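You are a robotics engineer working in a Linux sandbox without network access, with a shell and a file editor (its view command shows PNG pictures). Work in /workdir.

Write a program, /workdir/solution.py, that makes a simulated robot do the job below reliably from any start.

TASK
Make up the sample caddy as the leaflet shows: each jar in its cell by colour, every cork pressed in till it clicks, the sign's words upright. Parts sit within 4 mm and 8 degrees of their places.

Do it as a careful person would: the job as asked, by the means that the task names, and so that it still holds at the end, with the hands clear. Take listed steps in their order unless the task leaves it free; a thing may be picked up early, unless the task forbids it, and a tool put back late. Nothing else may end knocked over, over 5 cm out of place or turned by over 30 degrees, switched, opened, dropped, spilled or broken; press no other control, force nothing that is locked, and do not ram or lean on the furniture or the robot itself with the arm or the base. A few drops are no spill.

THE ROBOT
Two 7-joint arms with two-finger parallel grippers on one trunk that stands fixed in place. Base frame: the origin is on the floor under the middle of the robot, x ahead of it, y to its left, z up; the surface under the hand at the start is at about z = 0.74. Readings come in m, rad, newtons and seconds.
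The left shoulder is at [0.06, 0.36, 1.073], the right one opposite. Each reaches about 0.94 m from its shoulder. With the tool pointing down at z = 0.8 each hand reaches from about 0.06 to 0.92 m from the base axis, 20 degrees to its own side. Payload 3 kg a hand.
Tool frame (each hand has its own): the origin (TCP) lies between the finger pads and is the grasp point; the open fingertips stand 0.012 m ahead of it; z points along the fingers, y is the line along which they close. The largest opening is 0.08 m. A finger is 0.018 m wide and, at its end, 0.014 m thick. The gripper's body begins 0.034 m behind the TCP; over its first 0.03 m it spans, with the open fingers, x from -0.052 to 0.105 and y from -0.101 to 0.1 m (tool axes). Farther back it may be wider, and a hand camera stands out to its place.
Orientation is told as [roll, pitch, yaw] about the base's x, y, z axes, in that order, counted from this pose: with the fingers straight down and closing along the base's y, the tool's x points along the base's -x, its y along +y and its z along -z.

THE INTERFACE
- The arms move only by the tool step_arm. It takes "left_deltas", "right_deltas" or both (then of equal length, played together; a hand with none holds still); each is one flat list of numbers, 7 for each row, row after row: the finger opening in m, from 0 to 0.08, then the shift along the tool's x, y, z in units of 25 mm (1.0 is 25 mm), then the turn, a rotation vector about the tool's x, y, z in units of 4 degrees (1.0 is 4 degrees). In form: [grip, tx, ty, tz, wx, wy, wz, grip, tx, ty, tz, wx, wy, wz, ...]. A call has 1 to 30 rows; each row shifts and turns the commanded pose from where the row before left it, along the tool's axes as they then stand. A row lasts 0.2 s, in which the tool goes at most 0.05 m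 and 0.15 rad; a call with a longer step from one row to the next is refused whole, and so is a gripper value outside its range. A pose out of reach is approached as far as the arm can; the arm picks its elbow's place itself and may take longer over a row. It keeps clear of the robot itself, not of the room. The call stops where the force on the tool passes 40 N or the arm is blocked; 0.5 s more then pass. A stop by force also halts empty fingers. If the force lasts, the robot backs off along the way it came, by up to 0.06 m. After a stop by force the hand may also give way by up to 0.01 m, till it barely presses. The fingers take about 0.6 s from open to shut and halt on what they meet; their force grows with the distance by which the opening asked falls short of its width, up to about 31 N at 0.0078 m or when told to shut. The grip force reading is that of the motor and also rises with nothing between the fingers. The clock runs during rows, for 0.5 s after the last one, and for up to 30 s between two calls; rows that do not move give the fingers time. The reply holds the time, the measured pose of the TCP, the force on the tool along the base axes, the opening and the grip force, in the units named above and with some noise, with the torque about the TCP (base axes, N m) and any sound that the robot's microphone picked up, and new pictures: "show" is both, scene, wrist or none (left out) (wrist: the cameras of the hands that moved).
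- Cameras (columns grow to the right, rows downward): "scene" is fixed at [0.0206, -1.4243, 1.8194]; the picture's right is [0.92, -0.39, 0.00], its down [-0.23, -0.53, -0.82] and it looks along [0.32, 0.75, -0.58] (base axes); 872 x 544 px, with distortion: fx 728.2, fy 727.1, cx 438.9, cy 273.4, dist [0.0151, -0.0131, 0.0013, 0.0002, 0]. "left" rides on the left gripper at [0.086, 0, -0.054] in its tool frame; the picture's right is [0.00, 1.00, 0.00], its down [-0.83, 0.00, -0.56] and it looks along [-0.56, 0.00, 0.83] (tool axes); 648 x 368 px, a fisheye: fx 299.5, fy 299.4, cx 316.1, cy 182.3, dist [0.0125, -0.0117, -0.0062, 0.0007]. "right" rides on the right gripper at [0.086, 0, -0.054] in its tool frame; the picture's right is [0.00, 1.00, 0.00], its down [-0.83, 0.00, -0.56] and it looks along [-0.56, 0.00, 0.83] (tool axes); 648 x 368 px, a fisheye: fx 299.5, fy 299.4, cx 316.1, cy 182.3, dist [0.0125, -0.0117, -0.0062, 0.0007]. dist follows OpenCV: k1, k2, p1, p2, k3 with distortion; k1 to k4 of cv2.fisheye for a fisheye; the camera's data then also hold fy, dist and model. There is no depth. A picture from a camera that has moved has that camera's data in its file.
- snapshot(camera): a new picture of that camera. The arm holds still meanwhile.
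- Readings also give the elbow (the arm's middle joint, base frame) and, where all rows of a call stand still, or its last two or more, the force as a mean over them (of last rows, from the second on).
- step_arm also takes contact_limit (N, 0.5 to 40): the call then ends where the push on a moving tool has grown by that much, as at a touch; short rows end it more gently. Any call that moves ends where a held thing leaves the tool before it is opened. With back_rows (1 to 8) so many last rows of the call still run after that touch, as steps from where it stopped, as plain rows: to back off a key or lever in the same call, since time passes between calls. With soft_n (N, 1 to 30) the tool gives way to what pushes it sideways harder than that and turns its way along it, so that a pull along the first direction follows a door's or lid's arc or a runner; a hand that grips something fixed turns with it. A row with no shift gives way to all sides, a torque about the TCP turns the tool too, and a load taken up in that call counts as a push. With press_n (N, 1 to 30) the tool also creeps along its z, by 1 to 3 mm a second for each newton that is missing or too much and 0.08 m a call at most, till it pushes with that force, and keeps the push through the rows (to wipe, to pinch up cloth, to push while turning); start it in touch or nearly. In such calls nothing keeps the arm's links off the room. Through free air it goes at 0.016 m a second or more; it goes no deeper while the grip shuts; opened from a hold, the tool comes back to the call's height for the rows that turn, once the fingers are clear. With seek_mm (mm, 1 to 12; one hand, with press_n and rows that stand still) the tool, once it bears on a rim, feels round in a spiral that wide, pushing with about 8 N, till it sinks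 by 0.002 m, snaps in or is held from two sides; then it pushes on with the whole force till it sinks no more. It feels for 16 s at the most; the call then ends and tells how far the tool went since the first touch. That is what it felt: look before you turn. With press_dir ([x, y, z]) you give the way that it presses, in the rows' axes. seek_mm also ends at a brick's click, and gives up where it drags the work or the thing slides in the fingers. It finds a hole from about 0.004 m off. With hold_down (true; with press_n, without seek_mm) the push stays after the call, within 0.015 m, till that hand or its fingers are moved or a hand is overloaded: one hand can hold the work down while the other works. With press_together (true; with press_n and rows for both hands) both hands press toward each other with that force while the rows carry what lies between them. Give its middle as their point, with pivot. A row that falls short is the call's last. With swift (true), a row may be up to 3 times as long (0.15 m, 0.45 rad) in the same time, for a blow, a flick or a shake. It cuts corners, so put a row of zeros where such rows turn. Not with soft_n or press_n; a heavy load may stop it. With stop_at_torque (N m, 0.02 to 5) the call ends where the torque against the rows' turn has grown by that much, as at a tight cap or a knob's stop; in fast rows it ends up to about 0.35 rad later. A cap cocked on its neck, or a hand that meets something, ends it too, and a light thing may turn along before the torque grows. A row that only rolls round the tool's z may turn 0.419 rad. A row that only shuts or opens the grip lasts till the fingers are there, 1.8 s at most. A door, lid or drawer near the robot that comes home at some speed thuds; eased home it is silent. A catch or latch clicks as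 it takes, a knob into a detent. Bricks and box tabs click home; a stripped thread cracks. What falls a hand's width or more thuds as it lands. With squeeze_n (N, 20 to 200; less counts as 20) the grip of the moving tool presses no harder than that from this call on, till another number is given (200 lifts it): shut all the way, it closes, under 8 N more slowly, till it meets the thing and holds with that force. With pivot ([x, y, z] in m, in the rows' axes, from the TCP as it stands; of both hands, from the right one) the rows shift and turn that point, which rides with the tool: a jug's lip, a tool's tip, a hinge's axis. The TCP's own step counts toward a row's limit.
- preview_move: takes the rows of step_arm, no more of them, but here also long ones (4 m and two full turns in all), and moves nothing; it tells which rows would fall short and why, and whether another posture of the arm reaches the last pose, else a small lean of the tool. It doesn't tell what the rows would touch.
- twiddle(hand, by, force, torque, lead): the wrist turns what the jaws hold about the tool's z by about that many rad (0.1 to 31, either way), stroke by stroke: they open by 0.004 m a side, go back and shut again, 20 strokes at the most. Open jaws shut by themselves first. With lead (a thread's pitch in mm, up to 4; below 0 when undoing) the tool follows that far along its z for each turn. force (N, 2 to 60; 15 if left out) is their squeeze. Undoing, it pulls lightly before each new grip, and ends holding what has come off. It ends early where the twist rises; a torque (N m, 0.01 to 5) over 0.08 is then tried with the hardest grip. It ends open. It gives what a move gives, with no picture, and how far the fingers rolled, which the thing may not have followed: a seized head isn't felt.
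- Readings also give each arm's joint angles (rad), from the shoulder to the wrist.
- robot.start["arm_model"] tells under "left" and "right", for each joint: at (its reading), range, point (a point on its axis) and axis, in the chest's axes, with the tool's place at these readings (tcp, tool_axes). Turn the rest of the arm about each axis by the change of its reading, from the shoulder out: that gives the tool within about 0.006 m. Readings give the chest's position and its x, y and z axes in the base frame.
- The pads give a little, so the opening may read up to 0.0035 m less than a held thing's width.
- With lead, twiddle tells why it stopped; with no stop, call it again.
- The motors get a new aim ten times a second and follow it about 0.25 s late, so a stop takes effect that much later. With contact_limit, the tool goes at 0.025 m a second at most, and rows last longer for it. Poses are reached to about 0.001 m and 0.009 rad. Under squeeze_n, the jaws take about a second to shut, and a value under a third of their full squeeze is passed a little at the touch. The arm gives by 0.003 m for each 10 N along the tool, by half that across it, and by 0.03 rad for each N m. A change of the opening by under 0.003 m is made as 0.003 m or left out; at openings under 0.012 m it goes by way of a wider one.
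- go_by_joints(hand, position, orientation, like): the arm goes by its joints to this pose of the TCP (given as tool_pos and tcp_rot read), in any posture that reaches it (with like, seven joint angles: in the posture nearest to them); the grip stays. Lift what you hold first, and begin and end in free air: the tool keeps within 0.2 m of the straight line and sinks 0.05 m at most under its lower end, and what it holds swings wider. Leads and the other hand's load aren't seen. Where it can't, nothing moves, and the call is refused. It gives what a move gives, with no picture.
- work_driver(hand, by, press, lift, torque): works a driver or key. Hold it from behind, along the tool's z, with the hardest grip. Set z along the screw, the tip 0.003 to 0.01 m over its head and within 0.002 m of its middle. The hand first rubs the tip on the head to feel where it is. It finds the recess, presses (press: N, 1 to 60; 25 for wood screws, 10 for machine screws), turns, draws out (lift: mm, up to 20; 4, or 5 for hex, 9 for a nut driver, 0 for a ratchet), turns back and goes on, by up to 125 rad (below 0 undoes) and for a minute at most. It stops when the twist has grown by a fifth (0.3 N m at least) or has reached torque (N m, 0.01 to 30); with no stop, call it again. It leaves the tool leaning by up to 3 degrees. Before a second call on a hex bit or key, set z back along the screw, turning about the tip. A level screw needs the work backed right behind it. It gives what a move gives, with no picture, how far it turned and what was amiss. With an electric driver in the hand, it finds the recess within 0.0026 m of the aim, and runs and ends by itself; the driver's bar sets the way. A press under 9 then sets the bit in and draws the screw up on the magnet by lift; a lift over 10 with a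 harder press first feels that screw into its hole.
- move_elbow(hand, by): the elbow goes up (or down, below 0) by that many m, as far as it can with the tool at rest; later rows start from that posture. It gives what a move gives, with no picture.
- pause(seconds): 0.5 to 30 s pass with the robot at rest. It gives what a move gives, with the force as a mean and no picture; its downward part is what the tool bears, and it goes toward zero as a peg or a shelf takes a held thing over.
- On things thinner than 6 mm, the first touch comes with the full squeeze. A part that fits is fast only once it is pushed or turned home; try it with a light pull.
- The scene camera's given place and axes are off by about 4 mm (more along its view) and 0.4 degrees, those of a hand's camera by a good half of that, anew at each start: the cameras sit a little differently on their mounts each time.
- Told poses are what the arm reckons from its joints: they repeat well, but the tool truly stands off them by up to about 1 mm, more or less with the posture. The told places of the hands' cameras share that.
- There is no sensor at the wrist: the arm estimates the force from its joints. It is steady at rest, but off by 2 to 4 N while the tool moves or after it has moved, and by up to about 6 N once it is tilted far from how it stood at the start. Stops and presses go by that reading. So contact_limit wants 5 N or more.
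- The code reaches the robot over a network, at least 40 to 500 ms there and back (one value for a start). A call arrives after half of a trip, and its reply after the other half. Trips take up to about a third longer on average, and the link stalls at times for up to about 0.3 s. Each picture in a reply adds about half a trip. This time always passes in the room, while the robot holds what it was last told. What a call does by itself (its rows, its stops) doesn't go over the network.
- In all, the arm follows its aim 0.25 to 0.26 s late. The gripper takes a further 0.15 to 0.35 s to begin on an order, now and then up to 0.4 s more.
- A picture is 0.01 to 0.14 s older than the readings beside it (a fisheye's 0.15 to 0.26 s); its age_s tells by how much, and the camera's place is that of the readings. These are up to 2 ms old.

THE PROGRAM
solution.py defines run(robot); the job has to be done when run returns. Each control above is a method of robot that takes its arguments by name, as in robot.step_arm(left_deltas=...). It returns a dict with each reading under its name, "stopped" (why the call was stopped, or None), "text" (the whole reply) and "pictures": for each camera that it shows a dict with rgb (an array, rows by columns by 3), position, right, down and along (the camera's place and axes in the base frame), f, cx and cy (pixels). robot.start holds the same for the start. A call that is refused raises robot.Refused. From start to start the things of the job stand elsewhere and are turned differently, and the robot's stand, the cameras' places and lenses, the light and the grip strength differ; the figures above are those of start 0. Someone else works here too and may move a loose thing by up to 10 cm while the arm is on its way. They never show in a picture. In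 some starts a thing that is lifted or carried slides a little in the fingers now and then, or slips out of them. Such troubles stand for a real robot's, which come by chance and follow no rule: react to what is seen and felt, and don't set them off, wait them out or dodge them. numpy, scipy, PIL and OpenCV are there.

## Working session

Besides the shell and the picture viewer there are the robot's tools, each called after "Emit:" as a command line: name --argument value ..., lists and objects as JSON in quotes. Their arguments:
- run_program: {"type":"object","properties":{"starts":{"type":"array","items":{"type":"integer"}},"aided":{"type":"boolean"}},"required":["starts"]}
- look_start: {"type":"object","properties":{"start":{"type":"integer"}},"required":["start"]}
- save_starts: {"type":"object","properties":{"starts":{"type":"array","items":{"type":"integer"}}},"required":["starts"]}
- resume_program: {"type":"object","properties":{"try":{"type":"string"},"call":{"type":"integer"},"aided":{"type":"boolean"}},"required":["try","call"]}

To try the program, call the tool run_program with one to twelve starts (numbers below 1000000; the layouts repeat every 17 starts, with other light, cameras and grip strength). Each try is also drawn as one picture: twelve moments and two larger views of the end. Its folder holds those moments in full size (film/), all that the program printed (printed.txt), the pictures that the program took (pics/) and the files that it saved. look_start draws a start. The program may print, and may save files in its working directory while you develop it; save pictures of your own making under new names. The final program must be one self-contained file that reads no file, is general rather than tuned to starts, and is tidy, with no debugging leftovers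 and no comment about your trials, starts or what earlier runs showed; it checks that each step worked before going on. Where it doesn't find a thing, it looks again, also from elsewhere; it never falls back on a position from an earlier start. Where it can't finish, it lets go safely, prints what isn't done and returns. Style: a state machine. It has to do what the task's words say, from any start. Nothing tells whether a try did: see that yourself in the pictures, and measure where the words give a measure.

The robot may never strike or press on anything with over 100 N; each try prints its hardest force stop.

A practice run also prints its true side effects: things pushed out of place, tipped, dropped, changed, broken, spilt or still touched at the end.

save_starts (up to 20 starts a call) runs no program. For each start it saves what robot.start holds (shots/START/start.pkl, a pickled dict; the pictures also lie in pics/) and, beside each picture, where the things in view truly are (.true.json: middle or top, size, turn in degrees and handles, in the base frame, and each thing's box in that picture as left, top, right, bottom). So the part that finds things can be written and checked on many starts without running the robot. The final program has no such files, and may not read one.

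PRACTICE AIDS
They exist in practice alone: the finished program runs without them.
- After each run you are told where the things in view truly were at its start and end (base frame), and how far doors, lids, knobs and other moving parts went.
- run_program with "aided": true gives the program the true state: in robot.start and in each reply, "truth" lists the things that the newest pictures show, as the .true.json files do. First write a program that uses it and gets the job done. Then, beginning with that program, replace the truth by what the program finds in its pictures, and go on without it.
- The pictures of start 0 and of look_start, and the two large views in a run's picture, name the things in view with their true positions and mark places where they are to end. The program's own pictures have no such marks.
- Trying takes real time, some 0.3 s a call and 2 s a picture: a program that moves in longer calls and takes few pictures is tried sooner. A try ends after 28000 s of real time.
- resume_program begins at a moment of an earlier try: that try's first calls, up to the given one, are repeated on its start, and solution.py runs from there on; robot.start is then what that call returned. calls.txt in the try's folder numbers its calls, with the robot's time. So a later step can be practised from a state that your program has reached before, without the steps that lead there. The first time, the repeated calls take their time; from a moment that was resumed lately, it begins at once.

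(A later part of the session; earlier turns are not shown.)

View /workdir/v/a.png

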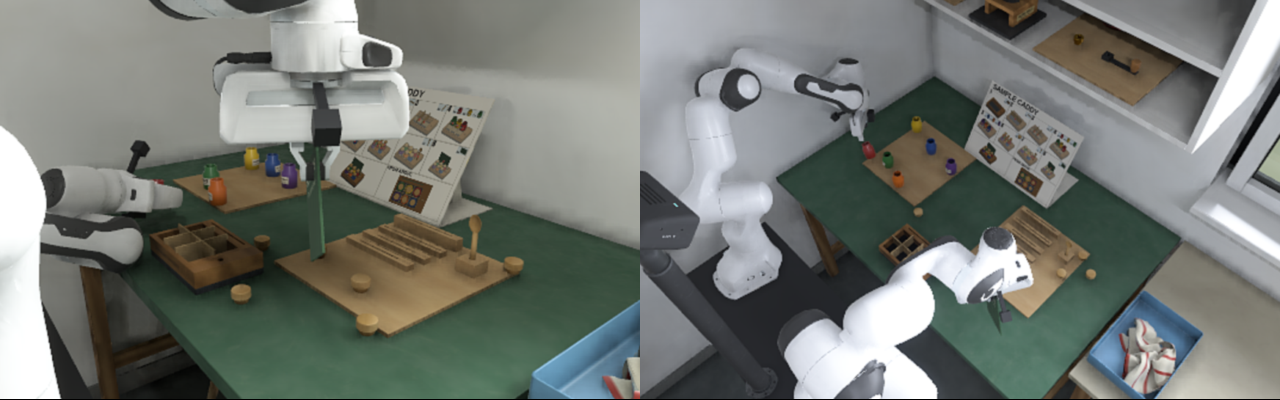

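```bash
cd /workdir; wc -l src/*.py; cat dev/build.sh; cat src/a_geom.py src/b_shapes.py src/c_parts.py
```

```text
   98 src/a_geom.py
  146 src/b_shapes.py
   91 src/c_parts.py
  210 src/d_vision.py
  168 src/e_find.py
  223 src/f_arm.py
   77 src/g_plan.py
  694 src/h_job.py
 1707 total
#!/bin/bash
cd /workdir; cat src/[a-z]_*.py > solution.py
if [ "$1" != final ]; then cat dev/hook.py >> solution.py; fi
if [ -n "$2" ]; then cat $2 >> solution.py; fi
python3 -m py_compile solution.py && wc -l solution.py
"""Makes up the sample caddy as the leaflet shows it.

The job is a state machine (class Job): survey the table, bring the caddy within reach
of both arms, then put in the dividers, the jars, the corks, the spoon and the sign.
Things are found by laying their known edges over the pictures of the hand cameras.
Poses are 4 x 4 matrices in the base frame; lengths are in m, angles in degrees unless
they belong to a rotation vector or a joint.
"""
import collections
import copy
import enum
import functools
import itertools
import math

import cv2
import numpy as np
from scipy.spatial.transform import Rotation

cv2.setNumThreads(1)


# ------------------------------------------------------------------ poses

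X, Y, Z = np.eye(3)


def unit(vectors):
    vectors = np.asarray(vectors, float)
    return vectors / (np.linalg.norm(vectors, axis=-1, keepdims=True) + 1e-12)


def rotation(vector):
    return cv2.Rodrigues(np.asarray(vector, float))[0]


def rotation_vector(matrix):
    return Rotation.from_matrix(matrix).as_rotvec()


def frame(position=(0, 0, 0), axes=np.eye(3)):
    pose = np.eye(4)
    pose[:3, :3], pose[:3, 3] = axes, position
    return pose


def shift(x, y, z):
    return frame((x, y, z))


def turn(axis, degrees):
    return frame(axes=rotation(np.asarray(axis) * math.radians(degrees)))


def inverse(pose):
    return frame(-pose[:3, :3].T @ pose[:3, 3], pose[:3, :3].T)


def apply(pose, points):
    return np.asarray(points, float) @ pose[:3, :3].T + pose[:3, 3]


def origin(pose):
    return pose[:3, 3]


def moved(pose, offset):
    return frame(origin(pose) + offset, pose[:3, :3])


def placed(pose, position):
    return frame(position, pose[:3, :3])


def heading(vector):
    return math.degrees(math.atan2(vector[1], vector[0]))


def angle(a, b):
    return math.degrees(math.acos(np.clip(unit(a) @ unit(b), -1, 1)))


def wrapped(degrees):
    return (degrees + 180) % 360 - 180


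def grid(reach, step):
    """Offsets that fill a box of the given half sizes."""
    lines = [np.arange(-round(r / step), round(r / step) + 1) * step for r in reach]
    return np.stack(np.meshgrid(*lines, indexing="ij"), -1).reshape(-1, 3)


def tool_pose(position, yaw=0.0, lean=0.0, toward=0.0):
    """The fingers point down, turned by yaw, their tips then swung toward a heading."""
    swing = turn(Z, toward) @ turn(Y, -lean) @ turn(Z, -toward)
    return placed(swing @ turn(Z, yaw) @ turn(Y, 180), position)


# ------------------------------------------------------------------ shapes

def box(xs, ys, zs):
    return np.array([sorted(xs), sorted(ys), sorted(zs)], float).T


def path(*corners):
    return list(zip(corners, corners[1:]))


def rectangle(xs, ys, z):
    (x0, x1), (y0, y1) = xs, ys
    return path((x0, y0, z), (x1, y0, z), (x1, y1, z), (x0, y1, z), (x0, y0, z))


def box_edges(solid):
    """The top rim and the upright edges of a box that stands on something."""
    xs, ys, (bottom, top) = solid.T
    return rectangle(xs, ys, top) + [((x, y, bottom), (x, y, top)) for x in xs for y in ys]


def circle(x, y, z, radius):
    return path(*[(x + radius * math.cos(a), y + radius * math.sin(a), z)
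                  for a in np.linspace(0, 2 * math.pi, 17)])


def along_lines(lines, step):
    """Points spread over straight lines, and the direction of the line at each."""
    points, directions = [np.zeros((0, 3))], [np.zeros((0, 3))]
    for start, end in np.array(lines, float).reshape(-1, 2, 3):
        count = max(1, round(np.linalg.norm(end - start) / step))
        points.append(start + np.outer(np.arange(1, count + 1) / (count + 1), end - start))
        directions.append(np.tile(unit(end - start), (count, 1)))
    return np.vstack(points), np.vstack(directions)


class Blocks:
    """A shape made of boxes, with the straight edges that show in a picture."""

    def __init__(self, boxes, lines=(), step=0.005):
        self.boxes = np.array(boxes)
        self.points, self.directions = along_lines(lines, step)
        low, high = self.boxes[:, 0].min(0), self.boxes[:, 1].max(0)
        self.centre, self.radius = (low + high) / 2, np.linalg.norm(high - low) / 2

    def skin(self):
        wires = sum((box_edges(b) + rectangle(*b.T[:2], b[0, 2]) for b in self.boxes), [])
        return np.vstack([along_lines(wires, 0.012)[0], [start for start, _ in wires]])

    def outline(self, eye):
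        shown = ~self.hides(self.points, eye, -0.0002)
        return self.points[shown], self.directions[shown]

    def hides(self, points, eye, margin):
        rays = (eye - points)[:, None] + 1e-12
        low = (self.boxes[:, 0] - margin - points[:, None]) / rays
        high = (self.boxes[:, 1] + margin - points[:, None]) / rays
        enter, leave = np.minimum(low, high).max(2), np.maximum(low, high).min(2)
        return ((enter < leave) & (leave > 0) & (leave < 1)).any(1)

    def distance(self, points):
        out = np.maximum(self.boxes[:, 0] - points[:, None], points[:, None] - self.boxes[:, 1])
        return (np.linalg.norm(np.maximum(out, 0), axis=2) + np.minimum(out.max(2), 0)).min(1)


class Plate(Blocks):
    """A thin plate that stands on its long edge, along x; it shows its rim, or edge-on both faces."""

    def __init__(self, length, height):
        self.length, self.height = length, height
        super().__init__([box((-length / 2, length / 2), (-0.0015, 0.0015), (0, height))])
        self.centre = np.array([0, 0, height / 2])
        rim = path(*[(x * length / 2, 0, z * height)
                     for x, z in ((-1, 0), (1, 0), (1, 1), (-1, 1), (-1, 0))])
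        self.points, self.directions = along_lines(rim, 0.003)
        self.normals = np.cross(Y, self.directions)
        self.corners = Blocks(self.boxes, [(np.add(corner, 0.001 * Y), np.add(corner, -0.001 * Y))
                                           for corner, _ in rim], 0.0002)

    def outline(self, eye):
        side = 0.0015 * Y * np.sign(eye[1])
        facing = ((eye - self.points) * self.normals).sum(1, keepdims=True) > 0
        points = self.points + np.where(facing, -side, side)
        if abs(eye[1]) > 0.01:
            return points, self.directions
        facing = facing[:, 0]
        corners, across = self.corners.outline(eye)
        return (np.vstack([self.points[facing] + 0.0015 * Y, self.points[facing] - 0.0015 * Y, corners]),
                np.vstack([self.directions[facing]] * 2 + [across]))


class Lathe:
    """A round shape about z, given by its profile and the rings (radius, height) that show."""

    def __init__(self, profile, rings, step=0.003):
        self.radii, self.heights = np.array(profile, float).T
        self.height, self.width = self.heights[-1], 2 * self.radii.max()
        self.centre = np.array([0, 0, self.height / 2])
        self.radius = math.hypot(self.height, self.width) / 2
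        flank, slope = along_lines(path(*[(r, 0, z) for r, z in profile]), step)
        steep = slope[:, 2] > 0.6
        self.flank, self.slope = flank[steep], slope[steep]
        spots = np.array([(r, z, a) for r, z in rings
                          for a in np.arange(0, 2 * math.pi - 1e-6, 2 * math.pi / round(5 * r / step))])
        r, z, a = spots.T
        self.points = np.c_[r * np.cos(a), r * np.sin(a), z]
        self.directions = np.c_[-np.sin(a), np.cos(a), 0 * a]
        self.skin = np.array([start for r, z in profile for start, _ in circle(0, 0, z, r)])

    def outline(self, eye):
        (r, _, z), (dr, _, dz) = self.flank.T, self.slope.T
        cosine = (r + dr / dz * (eye[2] - z)) / (math.hypot(eye[0], eye[1]) + 1e-9)
        r, z, dr, dz, cosine = (np.tile(v[abs(cosine) < 0.9], 2) for v in (r, z, dr, dz, cosine))
        a = math.atan2(eye[1], eye[0]) + np.arccos(cosine) * np.repeat([1, -1], len(r) // 2)
        points = np.vstack([self.points, np.c_[r * np.cos(a), r * np.sin(a), z]])
        directions = np.vstack([self.directions, np.c_[dr * np.cos(a), dr * np.sin(a), dz]])
        shown = ~self.hides(points, eye, -0.0003)
        return points[shown], directions[shown]

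    def hides(self, points, eye, margin):
        rays = unit(eye - points)
        nearest = ((self.centre - points) * rays).sum(1, keepdims=True)
        steps = np.maximum(nearest - self.radius, 0) + self.radius * np.linspace(0.04, 2, 20)
        probes = points[:, None] + steps[..., None] * rays[:, None]
        return (self.distance(probes) < margin).any(1)

    def distance(self, points):
        z = points[..., 2]
        out = np.hypot(points[..., 0], points[..., 1]) - np.interp(z, self.heights, self.radii)
        beyond = np.maximum(-z, z - self.height)
        return np.where((out > 0) & (beyond > 0), np.hypot(out, beyond), np.maximum(out, beyond))


def gap(body, others):
    """The least distance between a (shape, pose) pair and other such pairs, 0.05 m at most."""
    shape, pose = body
    least = 0.05
    for other, other_pose in others:
        relative = inverse(pose) @ other_pose
        if shape.distance(apply(relative, other.centre)[None])[0] < other.radius + least:
            least = min(least, shape.distance(apply(relative, other.skin)).min(),
                        other.distance(apply(inverse(relative), shape.skin)).min())
    return least


# ------------------------------------------------------------------ the things of the job

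TABLE = 0.740
BOARD = 0.748

# The caddy's frame lies on the table under its middle: x toward the spoon, y toward the sign.
CADDY_FLOOR, CADDY_TOP = 0.014, 0.044
CAVITY_X, CAVITY_Y = (-0.088, 0.056), (-0.055, 0.040)
CAVITY_MIDDLE = (-0.016, -0.0075)
CELL_PITCH = 0.049
SLOT_MIDDLE = (-0.016, 0.056)
SPOON_HOLE = (0.080, -0.0075)

# The leaflet's view from above: (column from the spoon's end, row from the sign's side).
CELLS = {"red": (0, 0), "yellow": (1, 0), "green": (2, 0),
         "blue": (0, 1), "orange": (1, 1), "purple": (2, 1)}

# Middle and half width of the hue in degrees, then the ranges of saturation and value.
COLOURS = {
    "red": (1, 12, (0.50, 1), (0.12, 1)),
    "orange": (23, 8, (0.68, 1), (0.25, 1)),
    "yellow": (49, 10, (0.62, 1), (0.20, 1)),
    "green": (118, 22, (0.39, 1), (0.10, 1)),
    "blue": (222, 18, (0.35, 1), (0.12, 1)),
    "purple": (277, 28, (0.22, 1), (0.10, 1)),
    "tan": (34, 12, (0.20, 0.66), (0.25, 1)),
    "wood": (29, 14, (0.28, 0.8), (0.10, 1)),
    "table": (135, 55, (0.10, 0.45), (0.08, 1)),
    "white": (0, 180, (0, 0.2), (0.3, 1)),
    "dark": (0, 180, (0, 0.35), (0, 0.22)),
}


def caddy_shape():
    xs, ys, up = (-0.098, 0.098), (-0.065, 0.065), (0, CADDY_TOP)
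    walls = [box(xs, ys, (0, CADDY_FLOOR))]
    walls += [box(xs, pair, up) for pair in zip(ys, CAVITY_Y)]
    walls += [box(pair, ys, up) for pair in zip(xs, CAVITY_X)]
    (x, y), half = SLOT_MIDDLE, np.array([-1, 1])
    lines = rectangle(xs, ys, CADDY_TOP) + rectangle(CAVITY_X, CAVITY_Y, CADDY_TOP)
    lines += rectangle(x + 0.0655 * half, y + 0.0019 * half, CADDY_TOP)
    lines += rectangle(CAVITY_X, CAVITY_Y, CADDY_FLOOR) + circle(*SPOON_HOLE, CADDY_TOP, 0.0055)
    return Blocks(walls, lines)


def rack_shape():
    """The rack's frame lies on its board under the sign, with the axes of the plates."""
    rails = [box((-0.083, 0.083), (y - 0.009, y + 0.009), (0, height))
             for y, height in ((0, 0.025), (-0.045, 0.012), (-0.09, 0.012), (-0.135, 0.012))]
    solids = rails + [box((0.133, 0.167), (-0.067, -0.033), (0, 0.025))]
    board = box((-0.10, 0.20), (-0.30, 0.02), (TABLE - BOARD, 0))
    return Blocks(solids + [board], sum(map(box_edges, solids + [board]), []), 0.008)


@functools.lru_cache(maxsize=None)
def hand_shape(opening_mm):
    """The fingers, the gripper's body, its camera and the wrist, in the tool frame."""
    solids = [box((-0.034, 0.034), (-0.103, 0.103), (-0.11, -0.034)),
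              box((0.034, 0.105), (-0.02, 0.02), (-0.08, -0.036)),
              box((-0.052, 0.052), (-0.052, 0.052), (-0.26, -0.07))]
    for side in (-1, 1):
        for across, zs in (((0, 0.0145), (-0.007, 0.012)), ((0.004, 0.023), (-0.014, -0.003)),
                           ((0.010, 0.036), (-0.034, -0.011))):
            solids.append(box((-0.009, 0.009), side * (np.add(across, opening_mm / 2000)), zs))
    return Blocks(solids)


CADDY = caddy_shape()
RACK = rack_shape()
JAR_BOARD = Blocks([RACK.boxes[-1]], box_edges(RACK.boxes[-1]), 0.008)
LONG_DIVIDER = Plate(0.151, 0.040)
SHORT_DIVIDER = Plate(0.102, 0.040)
SIGN = Plate(0.130, 0.115)
JAR = Lathe([(0.0198, 0), (0.0213, 0.002), (0.0213, 0.0405), (0.0155, 0.0465), (0.0155, 0.060)],
            [(0.0208, 0.0005), (0.0155, 0.060), (0.0123, 0.060)])
CORK = Lathe([(0.0112, 0), (0.012, 0.009), (0.016, 0.0091), (0.016, 0.0215), (0.0147, 0.023)],
             [(0.0112, 0), (0.0158, 0.0091), (0.0155, 0.0225)], 0.0025)
SPOON = Lathe([(0.002, 0), (0.005, 0.004), (0.005, 0.075), (0.012, 0.085), (0.012, 0.099), (0.003, 0.109)],
              [(0.003, 0.001)])
ON_JAR = shift(0, 0, 0.051)
FINGERTIPS = 0.012
PLATE_WIDTHS = (0.001, 0.005)

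# The leans from upright at which round things come to rest.
TILTS = {JAR: (0, 20, 90), CORK: (0, 20, 62, 92, 180)}

# How near to its seat the hand takes a part at most, and how near shows that the part has gone in.
DEPTHS = {LONG_DIVIDER: (0.0, 0.020), SHORT_DIVIDER: (0.016, 0.022), JAR: (-0.001, 0.012),
          CORK: (0.0, 0.0055), SPOON: (-0.012, 0.018), SIGN: (-0.012, 0.018)}
```

```bash
cd /workdir; cat src/d_vision.py src/e_find.py
```

```text
# ------------------------------------------------------------------ seeing

def sample(image, pixels, method=cv2.INTER_LINEAR):
    """An image's values at pixels given as an array of rows by columns by two."""
    return cv2.remap(image, np.ascontiguousarray(pixels, np.float32), None, method)


class View:
    """One picture of a hand camera. `blockers` are the (shape, pose) pairs of the hands and their loads."""

    def __init__(self, picture, mount, blockers):
        self.rgb = np.asarray(picture["rgb"])
        axes = Rotation.from_matrix(np.array([picture[k] for k in ("right", "down", "along")]).T)
        self.told = frame(picture["position"], axes.as_matrix())
        self.camera = self.told @ mount
        self.focal = np.array([picture["f"], picture["fy"]])
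        self.middle = np.array([picture["cx"], picture["cy"]])
        self.distortion = picture["dist"]
        self.blockers = blockers

    @property
    def eye(self):
        return origin(self.camera)

    def project(self, points):
        local = (points - self.eye) @ self.camera[:3, :3]
        out = np.hypot(local[..., 0], local[..., 1]) + 1e-12
        off_axis = np.minimum(np.arctan2(out, local[..., 2]), 1.3)
        bent = off_axis * np.polyval([*self.distortion[::-1], 1], off_axis ** 2)
        return local[..., :2] * (bent / out)[..., None] * self.focal + self.middle

    def linearised(self, points):
        """The pixels of points, and how they move with a shift (point, base axis, pixel axis)."""
        pixels = self.project(points[:, None] + np.vstack([np.zeros(3), 1e-4 * np.eye(3)]))
        return pixels[:, 0], (pixels[:, 1:] - pixels[:, :1]) / 1e-4

    def shows(self, points, others=(), own=None):
        """Which points lie in the lens's circle with no hand or other thing before them."""
        half = np.array(self.rgb.shape[1::-1]) / 2
        off = self.project(points) - half
        shown = (abs(off) < half - 4).all(1) & (np.linalg.norm(off, axis=1) < 0.93 * half[0])
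        blockers = [(shape, pose) for shape, pose in self.blockers if shape is not own]
        for things, margin in ((blockers, 0.002), (others, 0.0)):
            for shape, pose in things:
                if shown.any():
                    back = inverse(pose)
                    shown[shown] = ~shape.hides(apply(back, points[shown]), apply(back, self.eye), margin)
        return shown

    def edges_of(self, shape, pose, others=()):
        """The shape's visible edge points, with pixels, pixel shifts and normals in the picture."""
        points, directions = shape.outline(apply(inverse(pose), self.eye))
        points, directions = apply(pose, points), directions @ pose[:3, :3].T
        shown = self.shows(points, others, shape)
        pixels, shifts = self.linearised(points[shown])
        along = unit(np.einsum("pa,pab->pb", directions[shown], shifts))
        return points[shown], pixels, shifts, np.c_[-along[:, 1], along[:, 0]]

    def smooth(self):
        return cv2.GaussianBlur(self.rgb.astype(np.float32), (0, 0), 0.7)

    def edge_field(self):
        """Cosine and sine of twice the gradient's direction, fading where the picture is flat."""
        light = np.log(self.smooth + 25)
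        dx, dy = (cv2.Sobel(light, -1, *order, scale=1 / 8) for order in ((1, 0), (0, 1)))
        tensor = np.dstack([(dx * dx).sum(2), (dy * dy).sum(2), (dx * dy).sum(2)])
        xx, yy, xy = cv2.split(cv2.GaussianBlur(tensor, (0, 0), 0.7))
        return np.dstack([xx - yy, 2 * xy]) / (xx + yy + 0.035 ** 2)[..., None]

    def has_colour(self, points, colour):
        middle, width, saturation, value = COLOURS[colour]
        found = sample(self.smooth, self.project(points)) / 255
        h, s, v = cv2.split(cv2.cvtColor(found, cv2.COLOR_RGB2HSV))
        return ((abs(wrapped(h - middle)) <= width) & (s >= saturation[0]) & (s <= saturation[1])
                & (v >= value[0]) & (v <= value[1]))

    def edge_strength(self, points):
        strength = cv2.GaussianBlur(np.linalg.norm(self.edge_field, axis=2), (0, 0), 2)
        return sample(strength, self.project(points))

    def nearest_edges(self, pixels, normals, reach):
        """How far along its normal the picture's edge lies from each pixel, and its contrast."""
        steps = np.arange(-reach - 1.5, reach + 1.6, 0.25)
        profile = sample(self.smooth, pixels[:, None] + normals[:, None] * steps[:, None], cv2.INTER_CUBIC)
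        contrast = np.linalg.norm(profile[:, 6:] - profile[:, :-6], axis=2)
        before, here, after = contrast[:, :-2], contrast[:, 1:-1], contrast[:, 2:]
        steps = steps[4:-4]
        merit = np.sqrt(here) * np.exp(-0.5 * (steps / reach) ** 2) * (here >= before) * (here > after)
        pick = np.arange(len(pixels)), merit.argmax(1)
        bend = np.minimum(before[pick] - 2 * here[pick] + after[pick], -1e-6)
        return steps[pick[1]] + 0.125 * (before[pick] - after[pick]) / bend, here[pick] * (merit[pick] > 0)


def match(shape, pose, views, offsets=np.zeros((1, 3)), others=()):
    """How well the pictures show the shape's edges, from 0 to 1, for each offset of the pose."""
    total, count = np.zeros(len(offsets)), 0
    for view in views:
        _, pixels, shifts, normals = view.edges_of(shape, pose, others)
        if len(pixels):
            spots = pixels + (offsets @ shifts.transpose(1, 0, 2).reshape(3, -1)).reshape(len(offsets), -1, 2)
            wanted = np.c_[normals[:, 0] ** 2 - normals[:, 1] ** 2, 2 * normals.prod(1)]
            total += sample(view.edge_field, spots).reshape(len(offsets), -1) @ wanted.ravel()
            count += len(pixels)
    return total / (count + 10)


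def search(shape, poses, views, offsets, others=()):
    """The best (match, pose) among the poses, each tried at all the offsets."""
    best = -1.0, poses[0]
    for pose in poses:
        scores = match(shape, pose, views, offsets, others)
        if scores.max() > best[0]:
            best = scores.max(), moved(pose, offsets[scores.argmax()])
    return best


def edge_equations(shape, pose, view, others, reach):
    """Points, pixel misses and the misses' gradients, weighted against stray edges."""
    points, pixels, shifts, normals = view.edges_of(shape, pose, others)
    if not len(points):
        return points, np.zeros(0), points
    miss, contrast = view.nearest_edges(pixels, normals, reach)
    weight = np.clip(contrast / 25 - 0.15, 0, 1) / np.sqrt(1 + (miss / (0.3 * reach)) ** 2) / reach
    return points, miss * weight, np.einsum("pab,pb->pa", shifts, normals) * weight[:, None]


def twisted(pose, about, twist):
    """The pose after a shift and a turn that are given in the frame `about`."""
    return about @ frame(twist[:3], rotation(twist[3:])) @ inverse(about) @ pose


def twist_rows(points, gradients, about):
    axes = about[:3, :3]
    return np.hstack([gradients @ axes, np.cross(points - origin(about), gradients) @ axes])


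def fit(shape, pose, views, freedom, axes=np.eye(3), others=(), reaches=(4, 3, 2, 2, 1.5, 1.5)):
    """Lays the shape's edges on those of the pictures.

    `freedom` tells how far the shape may shift along and turn about `axes`.
    """
    spread = np.r_[freedom[:3], np.radians(freedom[3:])]
    start, gone = pose, np.zeros(6)
    about = frame(apply(pose, shape.centre), axes)
    for reach in reaches:
        points, misses, gradients = (np.concatenate(part) for part in zip(
            *(edge_equations(shape, pose, view, others, reach) for view in views)))
        rows = twist_rows(points, gradients, about) * spread
        gone += np.linalg.solve(rows.T @ rows + np.eye(6), rows.T @ misses - gone)
        pose = twisted(start, about, gone * spread)
    return pose


def fit_mount(shape, pose, views):
    """How a camera sits off its told place, from its pictures of one shape that lies flat."""
    spread = np.r_[0.004, 0.004, 0, 0, 0, 0.05, [0.003] * 3, [0.005] * 3]
    start, about, gone = pose, frame(origin(pose)), np.zeros(12)
    mount = np.eye(4)
    for reach in (8, 6, 4, 3, 2, 2, 1.5, 1.5, 1.5):
        rows, misses = [], []
        for view in views:
            view.camera = view.told @ mount
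            points, miss, gradients = edge_equations(shape, pose, view, (), reach)
            rows.append(np.hstack([twist_rows(points, gradients, about),
                                   -twist_rows(points, gradients, view.camera)]) * spread)
            misses.append(miss)
        rows = np.vstack(rows)
        gone += np.linalg.solve(rows.T @ rows + np.eye(12), rows.T @ np.concatenate(misses) - gone)
        pose = twisted(start, about, (gone * spread)[:6])
        mount = twisted(np.eye(4), np.eye(4), (gone * spread)[6:])
    return mount, pose


def ground_map(views, measure, height, area):
    """Spots 5 mm apart over an area (x0, x1, y0, y1), and a measure's mean over the pictures."""
    xs, ys = np.arange(*area[:2], 0.005), np.arange(*area[2:], 0.005)
    spots = np.stack(np.meshgrid(xs, ys, [height], indexing="ij"), -1)[:, :, 0]
    votes, weights = np.zeros(spots.shape[:2]), np.zeros(spots.shape[:2])
    for view in views:
        steepness = unit(view.eye - spots)[..., 2]
        weight = steepness ** 4 * (steepness > 0.55)
        weight[weight > 0] *= view.shows(spots[weight > 0])
        votes += weight * measure(view, spots)
        weights += weight
    return spots, votes / (weights + 0.01)


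def colour_map(views, colour, height, area):
    return ground_map(views, lambda view, spots: view.has_colour(spots, colour), height, area)


def peaks(spots, share, size, count, least):
    """The spots about which a patch of that size is richest, the best first."""
    share = cv2.GaussianBlur(share, (0, 0), size / 0.015)
    found = []
    while len(found) < count and share.max() > least:
        found.append(spots.reshape(-1, 3)[share.argmax()])
        share[np.linalg.norm(spots - found[-1], axis=2) < size] = 0
    return found


def best_views(views, point, count=3):
    """The pictures that show a point from nearest by."""
    around = point + grid((0.02, 0.02, 0), 0.02)
    merit = [view.shows(around).mean() / np.linalg.norm(view.eye - point) ** 2 for view in views]
    return [views[i] for i in np.argsort(merit)[::-1][:count] if merit[i] > 0.3 * max(merit)]


# ------------------------------------------------------------------ finding things

FLAT = np.array([0.004, 0.004, 0, 0, 0, 3])
TUMBLED = np.array([0.004, 0.004, 0.003, 8, 8, 8])


def best(findings):
    """The best of some (match, pose) pairs."""
    return max(findings, key=lambda each: each[0], default=(0.0, None))


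def turned(shape, pose, axis, degrees):
    middle = frame(apply(pose, shape.centre))
    return middle @ turn(axis, degrees) @ inverse(middle) @ pose


def centred(shape, pose, spot):
    """The pose, shifted level so that the shape's middle comes over the spot."""
    return moved(pose, (spot - apply(pose, shape.centre)) * (1, 1, 0))


def settle(shape, pose, views, reach, turns=(0,), others=(), freedom=FLAT):
    """Looks for a shape that rests near a pose; gives (match, pose)."""
    poses = [turned(shape, pose, Z, degrees) for degrees in turns]
    offsets = grid((reach, reach, 0), np.clip(reach / 8, 0.001, 0.003))
    pose = fit(shape, search(shape, poses, views, offsets, others)[1], views, freedom, others=others)
    return match(shape, pose, views, others=others)[0], pose


def scan(shape, pose, views):
    """Looks for a flat-lying shape that has been pushed away from a pose."""
    offsets = grid((0.03, 0.03, 0), 0.003)
    rough = best(search(shape, [moved(turned(shape, pose, Z, degrees), tile) for degrees in range(-30, 31, 5)],
                        views, offsets) for tile in grid((0.12, 0.12, 0), 0.06) if np.linalg.norm(tile) < 0.15)
    return settle(shape, rough[1], views, 0.004, (-2, 0, 2))


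def find_caddy(views, area):
    """The caddy is looked for about dark patches amid wood, which could be its floor."""
    spots, dark = colour_map(views, "dark", TABLE + CADDY_FLOOR, area)
    wood = cv2.GaussianBlur(colour_map(views, "wood", TABLE + CADDY_TOP, area)[1], (0, 0), 8)
    bare = colour_map(views, "table", TABLE + CADDY_FLOOR, area)[1]
    found = (0.0, None)
    for spot in peaks(spots, dark * wood * (1 - 0.7 * bare), 0.06, 6, 0.005):
        near = best_views(views, spot)
        poses = [shift(*spot[:2], TABLE) @ turn(Z, yaw) @ shift(*np.negative(CAVITY_MIDDLE), 0)
                 for yaw in range(0, 360, 5)]
        rough = search(CADDY, poses, near, grid((0.036, 0.036, 0), 0.003))[1]
        found = best([found, settle(CADDY, rough, near, 0.004, (-2, 0, 2))])
        if found[0] > 0.6:
            break
    return found


def find_boards(views, area):
    """The rack and the jars' board, each as (match, pose), from the large tan patches."""
    boards = []
    for spot in peaks(*colour_map(views, "tan", BOARD, area), 0.25, 2, 0.3):
        near = best_views(views, spot)
        facing = centred(JAR_BOARD, shift(*spot) @ turn(Z, -90), spot)
        score, pose = settle(JAR_BOARD, facing, near, 0.054, range(-30, 31, 3))
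        boards.append((settle(RACK, pose, near, 0.006, (-1, 0, 1)), (score, pose)))
    boards.sort(key=lambda each: each[1][0] - each[0][0])
    return best(rack for rack, _ in boards[:1]), best(board for _, board in boards[1:])


def find_table(views):
    """The part of the table that the job is on, as (x0, x1, y0, y1)."""
    spots, bare = colour_map(views, "table", TABLE, (0.30, 0.80, -0.75, 0.85))
    ys = spots[0, bare.mean(0) > 0.3, 1]
    return (0.30, 1.08, ys[0], ys[-1]) if len(ys) > 100 else None


def find_room(views, area, behind):
    """What the hands must keep off: the table, what stands at its ends, and the leaflet.

    The leaflet is the white band that leans back on its easel beyond x = behind.
    """
    right, left = area[2:]
    room = [(Blocks([box((0.2, 1.3), (right, left), (0.6, TABLE)),
                     box((0.2, 1.3), (left, left + 0.2), (0.6, 1.5)),
                     box((0.2, 1.3), (right - 0.5, right), (0.6, 0.86))]), np.eye(4))]
    spots, white = colour_map(views, "white", TABLE + 0.015, (behind, behind + 0.06, right + 0.1, left - 0.1))
    band = (white > 0.5).sum(0) >= 2
    if band.sum() > 20:
        end = spots[0, band, 1].max()
        foot = np.median(spots[(white > 0.5).argmax(0)[band], 0, 0])
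        sheet = Blocks([box((0, 0.02), (end - 0.43, end), (0, 0.42))])
        room.append((sheet, shift(foot, 0, TABLE) @ turn(Y, 28)))
    return room


def resting_poses(shape, tilts):
    """The ways in which a round thing may rest on the table."""
    poses = []
    for tilt in tilts:
        for yaw in range(0, 360, 360 if tilt % 180 == 0 else 45 if tilt < 45 else 20):
            pose = turn(Z, yaw) @ turn(Y, tilt)
            poses.append(moved(pose, Z * (TABLE - apply(pose, shape.skin)[:, 2].min())))
    return poses


def find_round(shape, tilts, spot, views, reach, others=()):
    """Looks for a jar or a cork about a spot, on the table or on a board, however it rests."""
    offsets = grid((reach, reach, 0), 0.002)
    offsets = np.vstack([offsets + Z * lift for lift in (0, 0.004, 0.008)])
    found = []
    for tilt in tilts:
        poses = [centred(shape, pose, spot) for pose in resting_poses(shape, [tilt])]
        pose = fit(shape, search(shape, poses, views, offsets, others)[1], views, TUMBLED, others=others)
        found.append((match(shape, pose, views, others=others)[0], pose))
    return found


def find_jar(colour, views, area, others=()):
    """A jar is looked for about the patches of its colour."""
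    found = (0.0, None)
    for spot in peaks(*colour_map(views, colour, TABLE + 0.035, area), 0.05, 6, 0.12):
        near = best_views(views, spot)
        score, pose = best(find_round(JAR, TILTS[JAR], spot, near, 0.016, others))
        if colour_share(JAR, pose, near, colour) > 0.3:
            found = best([found, (score, pose)])
        if found[0] > 0.55:
            break
    return found


def colour_share(shape, pose, views, colour):
    """How much of a round thing's core has the colour in the pictures."""
    core = apply(pose, shape.centre + grid([shape.width / 4] * 3, shape.width / 8))
    seen = np.concatenate([view.has_colour(core[None], colour)[0, view.shows(core)] for view in views])
    return seen.sum() / (len(seen) + 1)


def find_corks(views, area, others=()):
    """Corks are looked for wherever the pictures are tan and not plain; the best come first."""
    height = TABLE + 0.017
    spots, tan = colour_map(views, "tan", height, area)
    busy = ground_map(views, View.edge_strength, height, area)[1]
    likely = (cv2.blur(tan, (3, 3)) > 0.5) & (cv2.blur(busy, (7, 7)) > 0.12)
    for shape, pose in others:
        likely[likely] = shape.distance(apply(inverse(pose), spots[likely] + 0.002 * Z)) > 0.008
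    offsets = np.vstack([grid((0.02, 0.02, 0), 0.0025) + Z * lift for lift in (0, 0.008)])
    poses = resting_poses(CORK, [0]) + resting_poses(CORK, [90])[::2]
    rough = []
    for row, column in np.unique(np.argwhere(likely) // 8, axis=0):
        spot = spots[0, 0] + np.array([8 * row + 3.5, 8 * column + 3.5, 0]) * 0.005
        near = best_views(views, spot)
        rough.append(search(CORK, [centred(CORK, pose, spot) for pose in poses], near, offsets, others))
    corks = []
    for score, pose in distinct(rough)[:12]:
        spot = apply(pose, CORK.centre)
        near = best_views(views, spot)
        score, pose = best(find_round(CORK, TILTS[CORK], spot, near, 0.008, others))
        if colour_share(CORK, pose, near, "tan") > 0.5 and gap((CORK, pose), others) > -0.005:
            corks.append((score, pose))
    return distinct(corks)


def distinct(corks):
    """Of (match, pose) pairs that overlap only the best is kept."""
    kept = []
    for score, pose in sorted(corks, key=lambda each: -each[0]):
        if all(np.linalg.norm(apply(pose, CORK.centre) - apply(other, CORK.centre)) > 0.028 for _, other in kept):
            kept.append((score, pose))
    return kept
```

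```bash
cd /workdir; cat src/f_arm.py src/g_plan.py
```

```text
# ------------------------------------------------------------------ the robot

class Trouble(Exception):
    """A step did not work out."""


class Thing:
    """Something on the table; `sure` is false while it has to be looked for."""

    def __init__(self, name, shape, pose=None):
        self.name, self.shape, self.pose = name, shape, pose
        self.sure = pose is not None

    @property
    def body(self):
        return self.shape, self.pose

    @property
    def centre(self):
        return apply(self.pose, self.shape.centre)

    def seen_at(self, pose):
        self.pose, self.sure = pose, True

    def missed(self, why):
        self.sure = False
        return Trouble(f"the {self.name} {why}")


class Rig:
    """Both arms, the robot's latest reply, and whether a click has been heard."""

    def __init__(self, robot):
        self.robot, self.reply = robot, robot.start
        self.left, self.right = Arm(self, "left"), Arm(self, "right")
        self.arms = (self.left, self.right)
        self.clicked = False

    def other(self, arm):
        return self.left if arm is self.right else self.right

    def play(self, ways, look=False, **options):
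        """Takes arms through their lists of poses, a row for each; gives the new views, if any."""
        count = max(map(len, ways.values())) + look
        ways = {arm: way + way[-1:] * (count - len(way)) for arm, way in ways.items()}
        for first in range(0, count, 30):
            parts = {arm: way[first:first + 30] for arm, way in ways.items()}
            rows = {f"{arm.side}_deltas": arm.rows(part) for arm, part in parts.items()}
            if look and first + 30 >= count:
                options["show"] = "wrist"
            try:
                self.reply = self.robot.step_arm(**rows, **options)
            except self.robot.Refused as refusal:
                raise Trouble(str(refusal)) from refusal
            self.clicked |= any(sound in self.reply["text"].partition("heard:")[2] for sound in ("snap", "click"))
            for arm, part in parts.items():
                arm.follow(part, pressing="press_n" in options)
            for arm in self.arms:
                arm.check_load()
            if self.reply["stopped"]:
                break
        return [self.view(arm, self.reply) for arm in ways if "show" in options]

    def view(self, arm, reply=None):
        picture = (reply or self.robot.snapshot(camera=arm.side))["pictures"][arm.side]
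        loads = [each.load.body for each in self.arms if each.load]
        return View(picture, arm.mount, [each.hand for each in self.arms] + loads)

    def travel(self, routes, look=False):
        """Moves arms through free air, each by way of its own list of poses."""
        views = self.play({arm: arm.way(route) for arm, route in routes.items()}, look)
        if self.reply["stopped"]:
            raise Trouble(self.reply["stopped"])
        for arm, route in routes.items():
            if np.linalg.norm(origin(arm.pose) - origin(route[-1])) > 0.025:
                raise Trouble(f"the {arm.side} hand fell short of its aim")
        return views


class Arm:
    """One arm: its readings, the pose it was last told (`aim`), and what it holds.

    `hold` is the load's pose in the tool frame.
    """

    def __init__(self, rig, side):
        self.rig, self.side = rig, side
        self.outward = 1 if side == "left" else -1
        self.shoulder = np.add(rig.reply["chest position"], rig.reply["arm_model"][side]["point"][0])
        self.aim, self.opening = self.pose, 0.08
        self.mount = np.eye(4)
        self.load, self.hold, self.held_width = None, None, None
        self.first_view = View(rig.reply["pictures"][side], self.mount, [])
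        self.camera_in_tool = inverse(self.pose) @ self.first_view.told

    @property
    def pose(self):
        axes = Rotation.from_euler("xyz", self.rig.reply[f"{self.side}_tcp_rot"]).as_matrix()
        return frame(self.rig.reply[f"{self.side}_tool_pos"], axes) @ turn(Y, 180)

    @property
    def width(self):
        return self.rig.reply[f"{self.side}_gripper_width"]

    @property
    def hand(self):
        return hand_shape(round(1000 * self.width)), self.pose

    def bodies(self, pose, opening=None):
        """The hand and its load as they would be with the tool at a pose."""
        hand = hand_shape(round(1000 * (self.width if opening is None else opening))), pose
        return [hand] + ([(self.load.shape, pose @ self.hold)] if self.load else [])

    def imagined_view(self, pose, blockers):
        view = copy.copy(self.first_view)
        view.camera, view.blockers = pose @ self.camera_in_tool, self.bodies(pose) + blockers
        return view

    # ---- reach

    def attitude(self, pose):
        """The tool's swing from straight down and its yaw (rad), the yaw as the wrist can turn to it."""
        swing = unit(np.cross(-Z, pose[:3, 2])) * math.radians(angle(-Z, pose[:3, 2]))
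        yaw = heading(-rotation(swing).T @ pose[:3, 0])
        middle = self.middle_yaw(pose)
        return np.r_[swing[:2], math.radians(middle + wrapped(yaw - middle))]

    def middle_yaw(self, pose):
        return heading(origin(pose) - 0.2 * pose[:3, 2] - self.shoulder) - 45 * self.outward

    def stretch(self, pose):
        """How far the wrist is from the shoulder; the straight arm spans 0.72 m."""
        along = pose[:3, 2]
        flange = origin(pose) - 0.207 * along - self.shoulder
        return np.linalg.norm(flange - 0.088 * unit(flange - along * (flange @ along)))

    def wrist_turn(self, pose):
        return abs(math.degrees(self.attitude(pose)[2]) - self.middle_yaw(pose))

    def reaches(self, *poses):
        return all(0.26 < self.stretch(pose) < 0.708 and self.wrist_turn(pose) < 148 for pose in poses)

    def effort(self, pose):
        return np.linalg.norm(self.attitude(pose) - self.attitude(self.aim))

    # ---- moves

    def way(self, route, step=0.04):
        """A pose for each row, straight from the aim through the poses of the route."""
        poses = []
        for start, end in zip([self.aim] + route, route):
            before, after = (np.r_[origin(pose), self.attitude(pose)] for pose in (start, end))
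            change = after - before
            count = math.ceil(max(np.linalg.norm(change[:3]) / step, np.linalg.norm(change[3:]) / 0.125, 0.1))
            for x, y, z, swing_x, swing_y, yaw in np.linspace(before, after, count + 1)[1:]:
                poses.append(frame((x, y, z), rotation((swing_x, swing_y, 0)) @ rotation(Z * yaw)) @ turn(Y, 180))
        return poses

    def rows(self, way):
        steps = [inverse(before) @ after for before, after in zip([self.aim] + way, way)]
        return [float(value) for step in steps for value in
                (self.opening, *origin(step) / 0.025, *np.degrees(rotation_vector(step[:3, :3])) / 4)]

    def follow(self, way, pressing):
        """Brings the aim up to date after a call. A press shifts it unseen, which shows in the next free move."""
        reply, pose = self.rig.reply, self.pose
        if "commanded pose is now the measured" in reply["text"]:
            self.aim = pose
        elif reply["stopped"]:
            spots = [placed(end, origin(start) + share * (origin(end) - origin(start)))
                     for start, end in zip([self.aim] + way, way) for share in np.linspace(0, 1, 21)]
            self.aim = min(spots, key=lambda spot: np.linalg.norm(origin(spot) - origin(pose))
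                           + 0.1 * np.linalg.norm(spot[:3, :3] - pose[:3, :3]))
        else:
            self.aim = way[-1]
        if not pressing and np.linalg.norm(reply[f"{self.side}_ft_force"]) < 6:
            if np.linalg.norm(origin(pose) - origin(self.aim)) > 0.0018:
                self.aim = placed(self.aim, origin(pose))
            if np.linalg.norm(rotation_vector(pose[:3, :3].T @ self.aim[:3, :3])) > 0.012:
                self.aim = placed(pose, origin(self.aim))

    def go(self, *route, look=False):
        return self.rig.travel({self: list(route)}, look)

    def creep(self, target, limit=9):
        """Goes slowly to a pose and tells whether it got there without a touch."""
        self.rig.play({self: self.way([target], 0.01)}, contact_limit=limit)
        return not self.rig.reply["stopped"]

    def steer(self, target):
        """Moves by the measured miss, which is finer than aiming at the target itself."""
        swing = target[:3, :3] @ self.pose[:3, :3].T
        if np.linalg.norm(rotation_vector(swing)) < 0.004:
            swing = np.eye(3)
        self.go(frame(origin(self.aim) + origin(target) - origin(self.pose), swing @ self.aim[:3, :3]))

    def press(self, force, rows=2, **options):
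        """Presses straight down."""
        down = [float(value) for value in self.aim[:3, :3].T @ -Z]
        self.rig.play({self: [self.aim] * rows}, press_n=force, press_dir=down, **options)

    # ---- the fingers

    def jaws(self, opening):
        self.opening = opening
        self.rig.play({self: [self.aim]})

    def take(self, thing, hold):
        self.load, self.hold, self.held_width = thing, hold, self.width
        thing.seen_at(self.pose @ hold)

    def check_load(self):
        if self.load:
            self.load.pose = self.pose @ self.hold
            if self.width < 0.4 * self.held_width:
                lost, self.load = self.load, None
                raise lost.missed("has slipped out of the fingers")

    def release(self, opening):
        self.load = None
        self.jaws(opening)


# ------------------------------------------------------------------ planning

# The ways to sweep the table: the near and the far x, the height, the yaw and the lean.
SWEEPS = ((0.48, 0.70, 1.0, 0, 12), (0.44, 0.66, 1.03, 0, 25), (0.52, 0.72, 1.0, 35, 12), (0.52, 0.72, 1.0, -35, 12))


def face_grip(point, flip, tilt=0):
    """A tool pose in a thing's frame that closes along its y; tilt above 0 lifts the camera."""
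    return frame(point) @ turn(Z, flip) @ turn(Y, 180 + tilt)


def sign_grip(outward):
    """Each hand takes its own end of the sign's top edge and leans away from the other."""
    return face_grip((-0.03 * outward, 0, SIGN.height - 0.008), 90 - 90 * outward, -30)


def spun_like(pose, model):
    """A round thing's pose, turned about its own axis so that it lies as much like the model as it can."""
    swing = turn(unit(np.cross(model[:3, 2], pose[:3, 2])), angle(model[:3, 2], pose[:3, 2]))
    return placed(swing @ model, origin(pose))


def backed(pose, distance=0.06):
    return pose @ shift(0, 0, -distance)


def looking_at(point, yaw, distance, steep=27):
    """A tool pose whose camera has the point in its free middle, `steep` degrees off the vertical."""
    pose = tool_pose(point, yaw, steep - 27, yaw)
    return pose @ turn(Y, -27) @ shift(0, 0, -distance) @ turn(Y, 27) @ shift(-0.086, 0, 0.054)


def lowest(bodies):
    return min(apply(pose, shape.skin)[:, 2].min() for shape, pose in bodies)


def centred_hold(shape, hold):
    """Where a thing comes to lie once the pads have closed on it from both sides."""
    grip_point = apply(inverse(hold), np.zeros(3))
    if isinstance(shape, Lathe) and shape is not SPOON:
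        anchor, now = np.array([0, 0, grip_point[2]]), hold[:3, 2]
        wanted = now * (1, 0, 1)
    else:
        anchor, now = grip_point * (1, 0, 1), hold[:3, 1]
        wanted = Y * np.sign(now[1])
    about = frame(apply(hold, anchor))
    hold = about @ turn(unit(np.cross(now, wanted)), angle(now, wanted)) @ inverse(about) @ hold
    return moved(hold, -Y * apply(hold, anchor)[1])


def round_grips(shape, pose):
    """Tool poses, in its own frame, that take a jar or a cork across its axis; the plainest first."""
    axis, up = pose[:3, 2], pose[2, :3]
    if angle(axis, Z) < 40:
        return [face_grip((0, 0, shape.height - 0.0015 - 0.00006 * abs(tilt)), spin, tilt)
                for tilt in (0, 10, -10, 20, -20, 30, 40, 50) for spin in range(0, 360, 15)]
    if angle(axis, Z) > 140:
        return [face_grip(shape.centre, spin, 180 + tilt)
                for tilt in (45, 35, 20, 0) for spin in range(0, 360, 15)]
    height = 0.030 if shape is JAR else 0.016
    grips = []
    for slant, roll, flip in itertools.product((45, 35, 25, 10, 0, -15, -30), (0, 15, -15, 30, -30), (0, 180)):
        tilt = (90 - slant) * (1 if flip else -1)
        for depth in (0.002, -0.002):
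            grips.append(turn(Z, heading(up) + roll) @ face_grip((0, 0, height), flip, -tilt) @ shift(0, 0, depth))
    return grips


def free_spots(views, area, half_sizes, wanted):
    """Spots of bare table with that much room about them, the nearest to the wanted one first."""
    spots, bare = colour_map(views, "table", TABLE + 0.008, area)
    window = np.ones([2 * round(size / 0.005) + 1 for size in half_sizes], np.uint8)
    solid = cv2.medianBlur((bare > 0.5).astype(np.uint8), 3)
    free = spots[cv2.erode(solid, window, borderValue=0) > 0] * (1, 1, 0) + TABLE * Z
    return free[np.argsort(np.linalg.norm(free[:, :2] - wanted, axis=1))]
```

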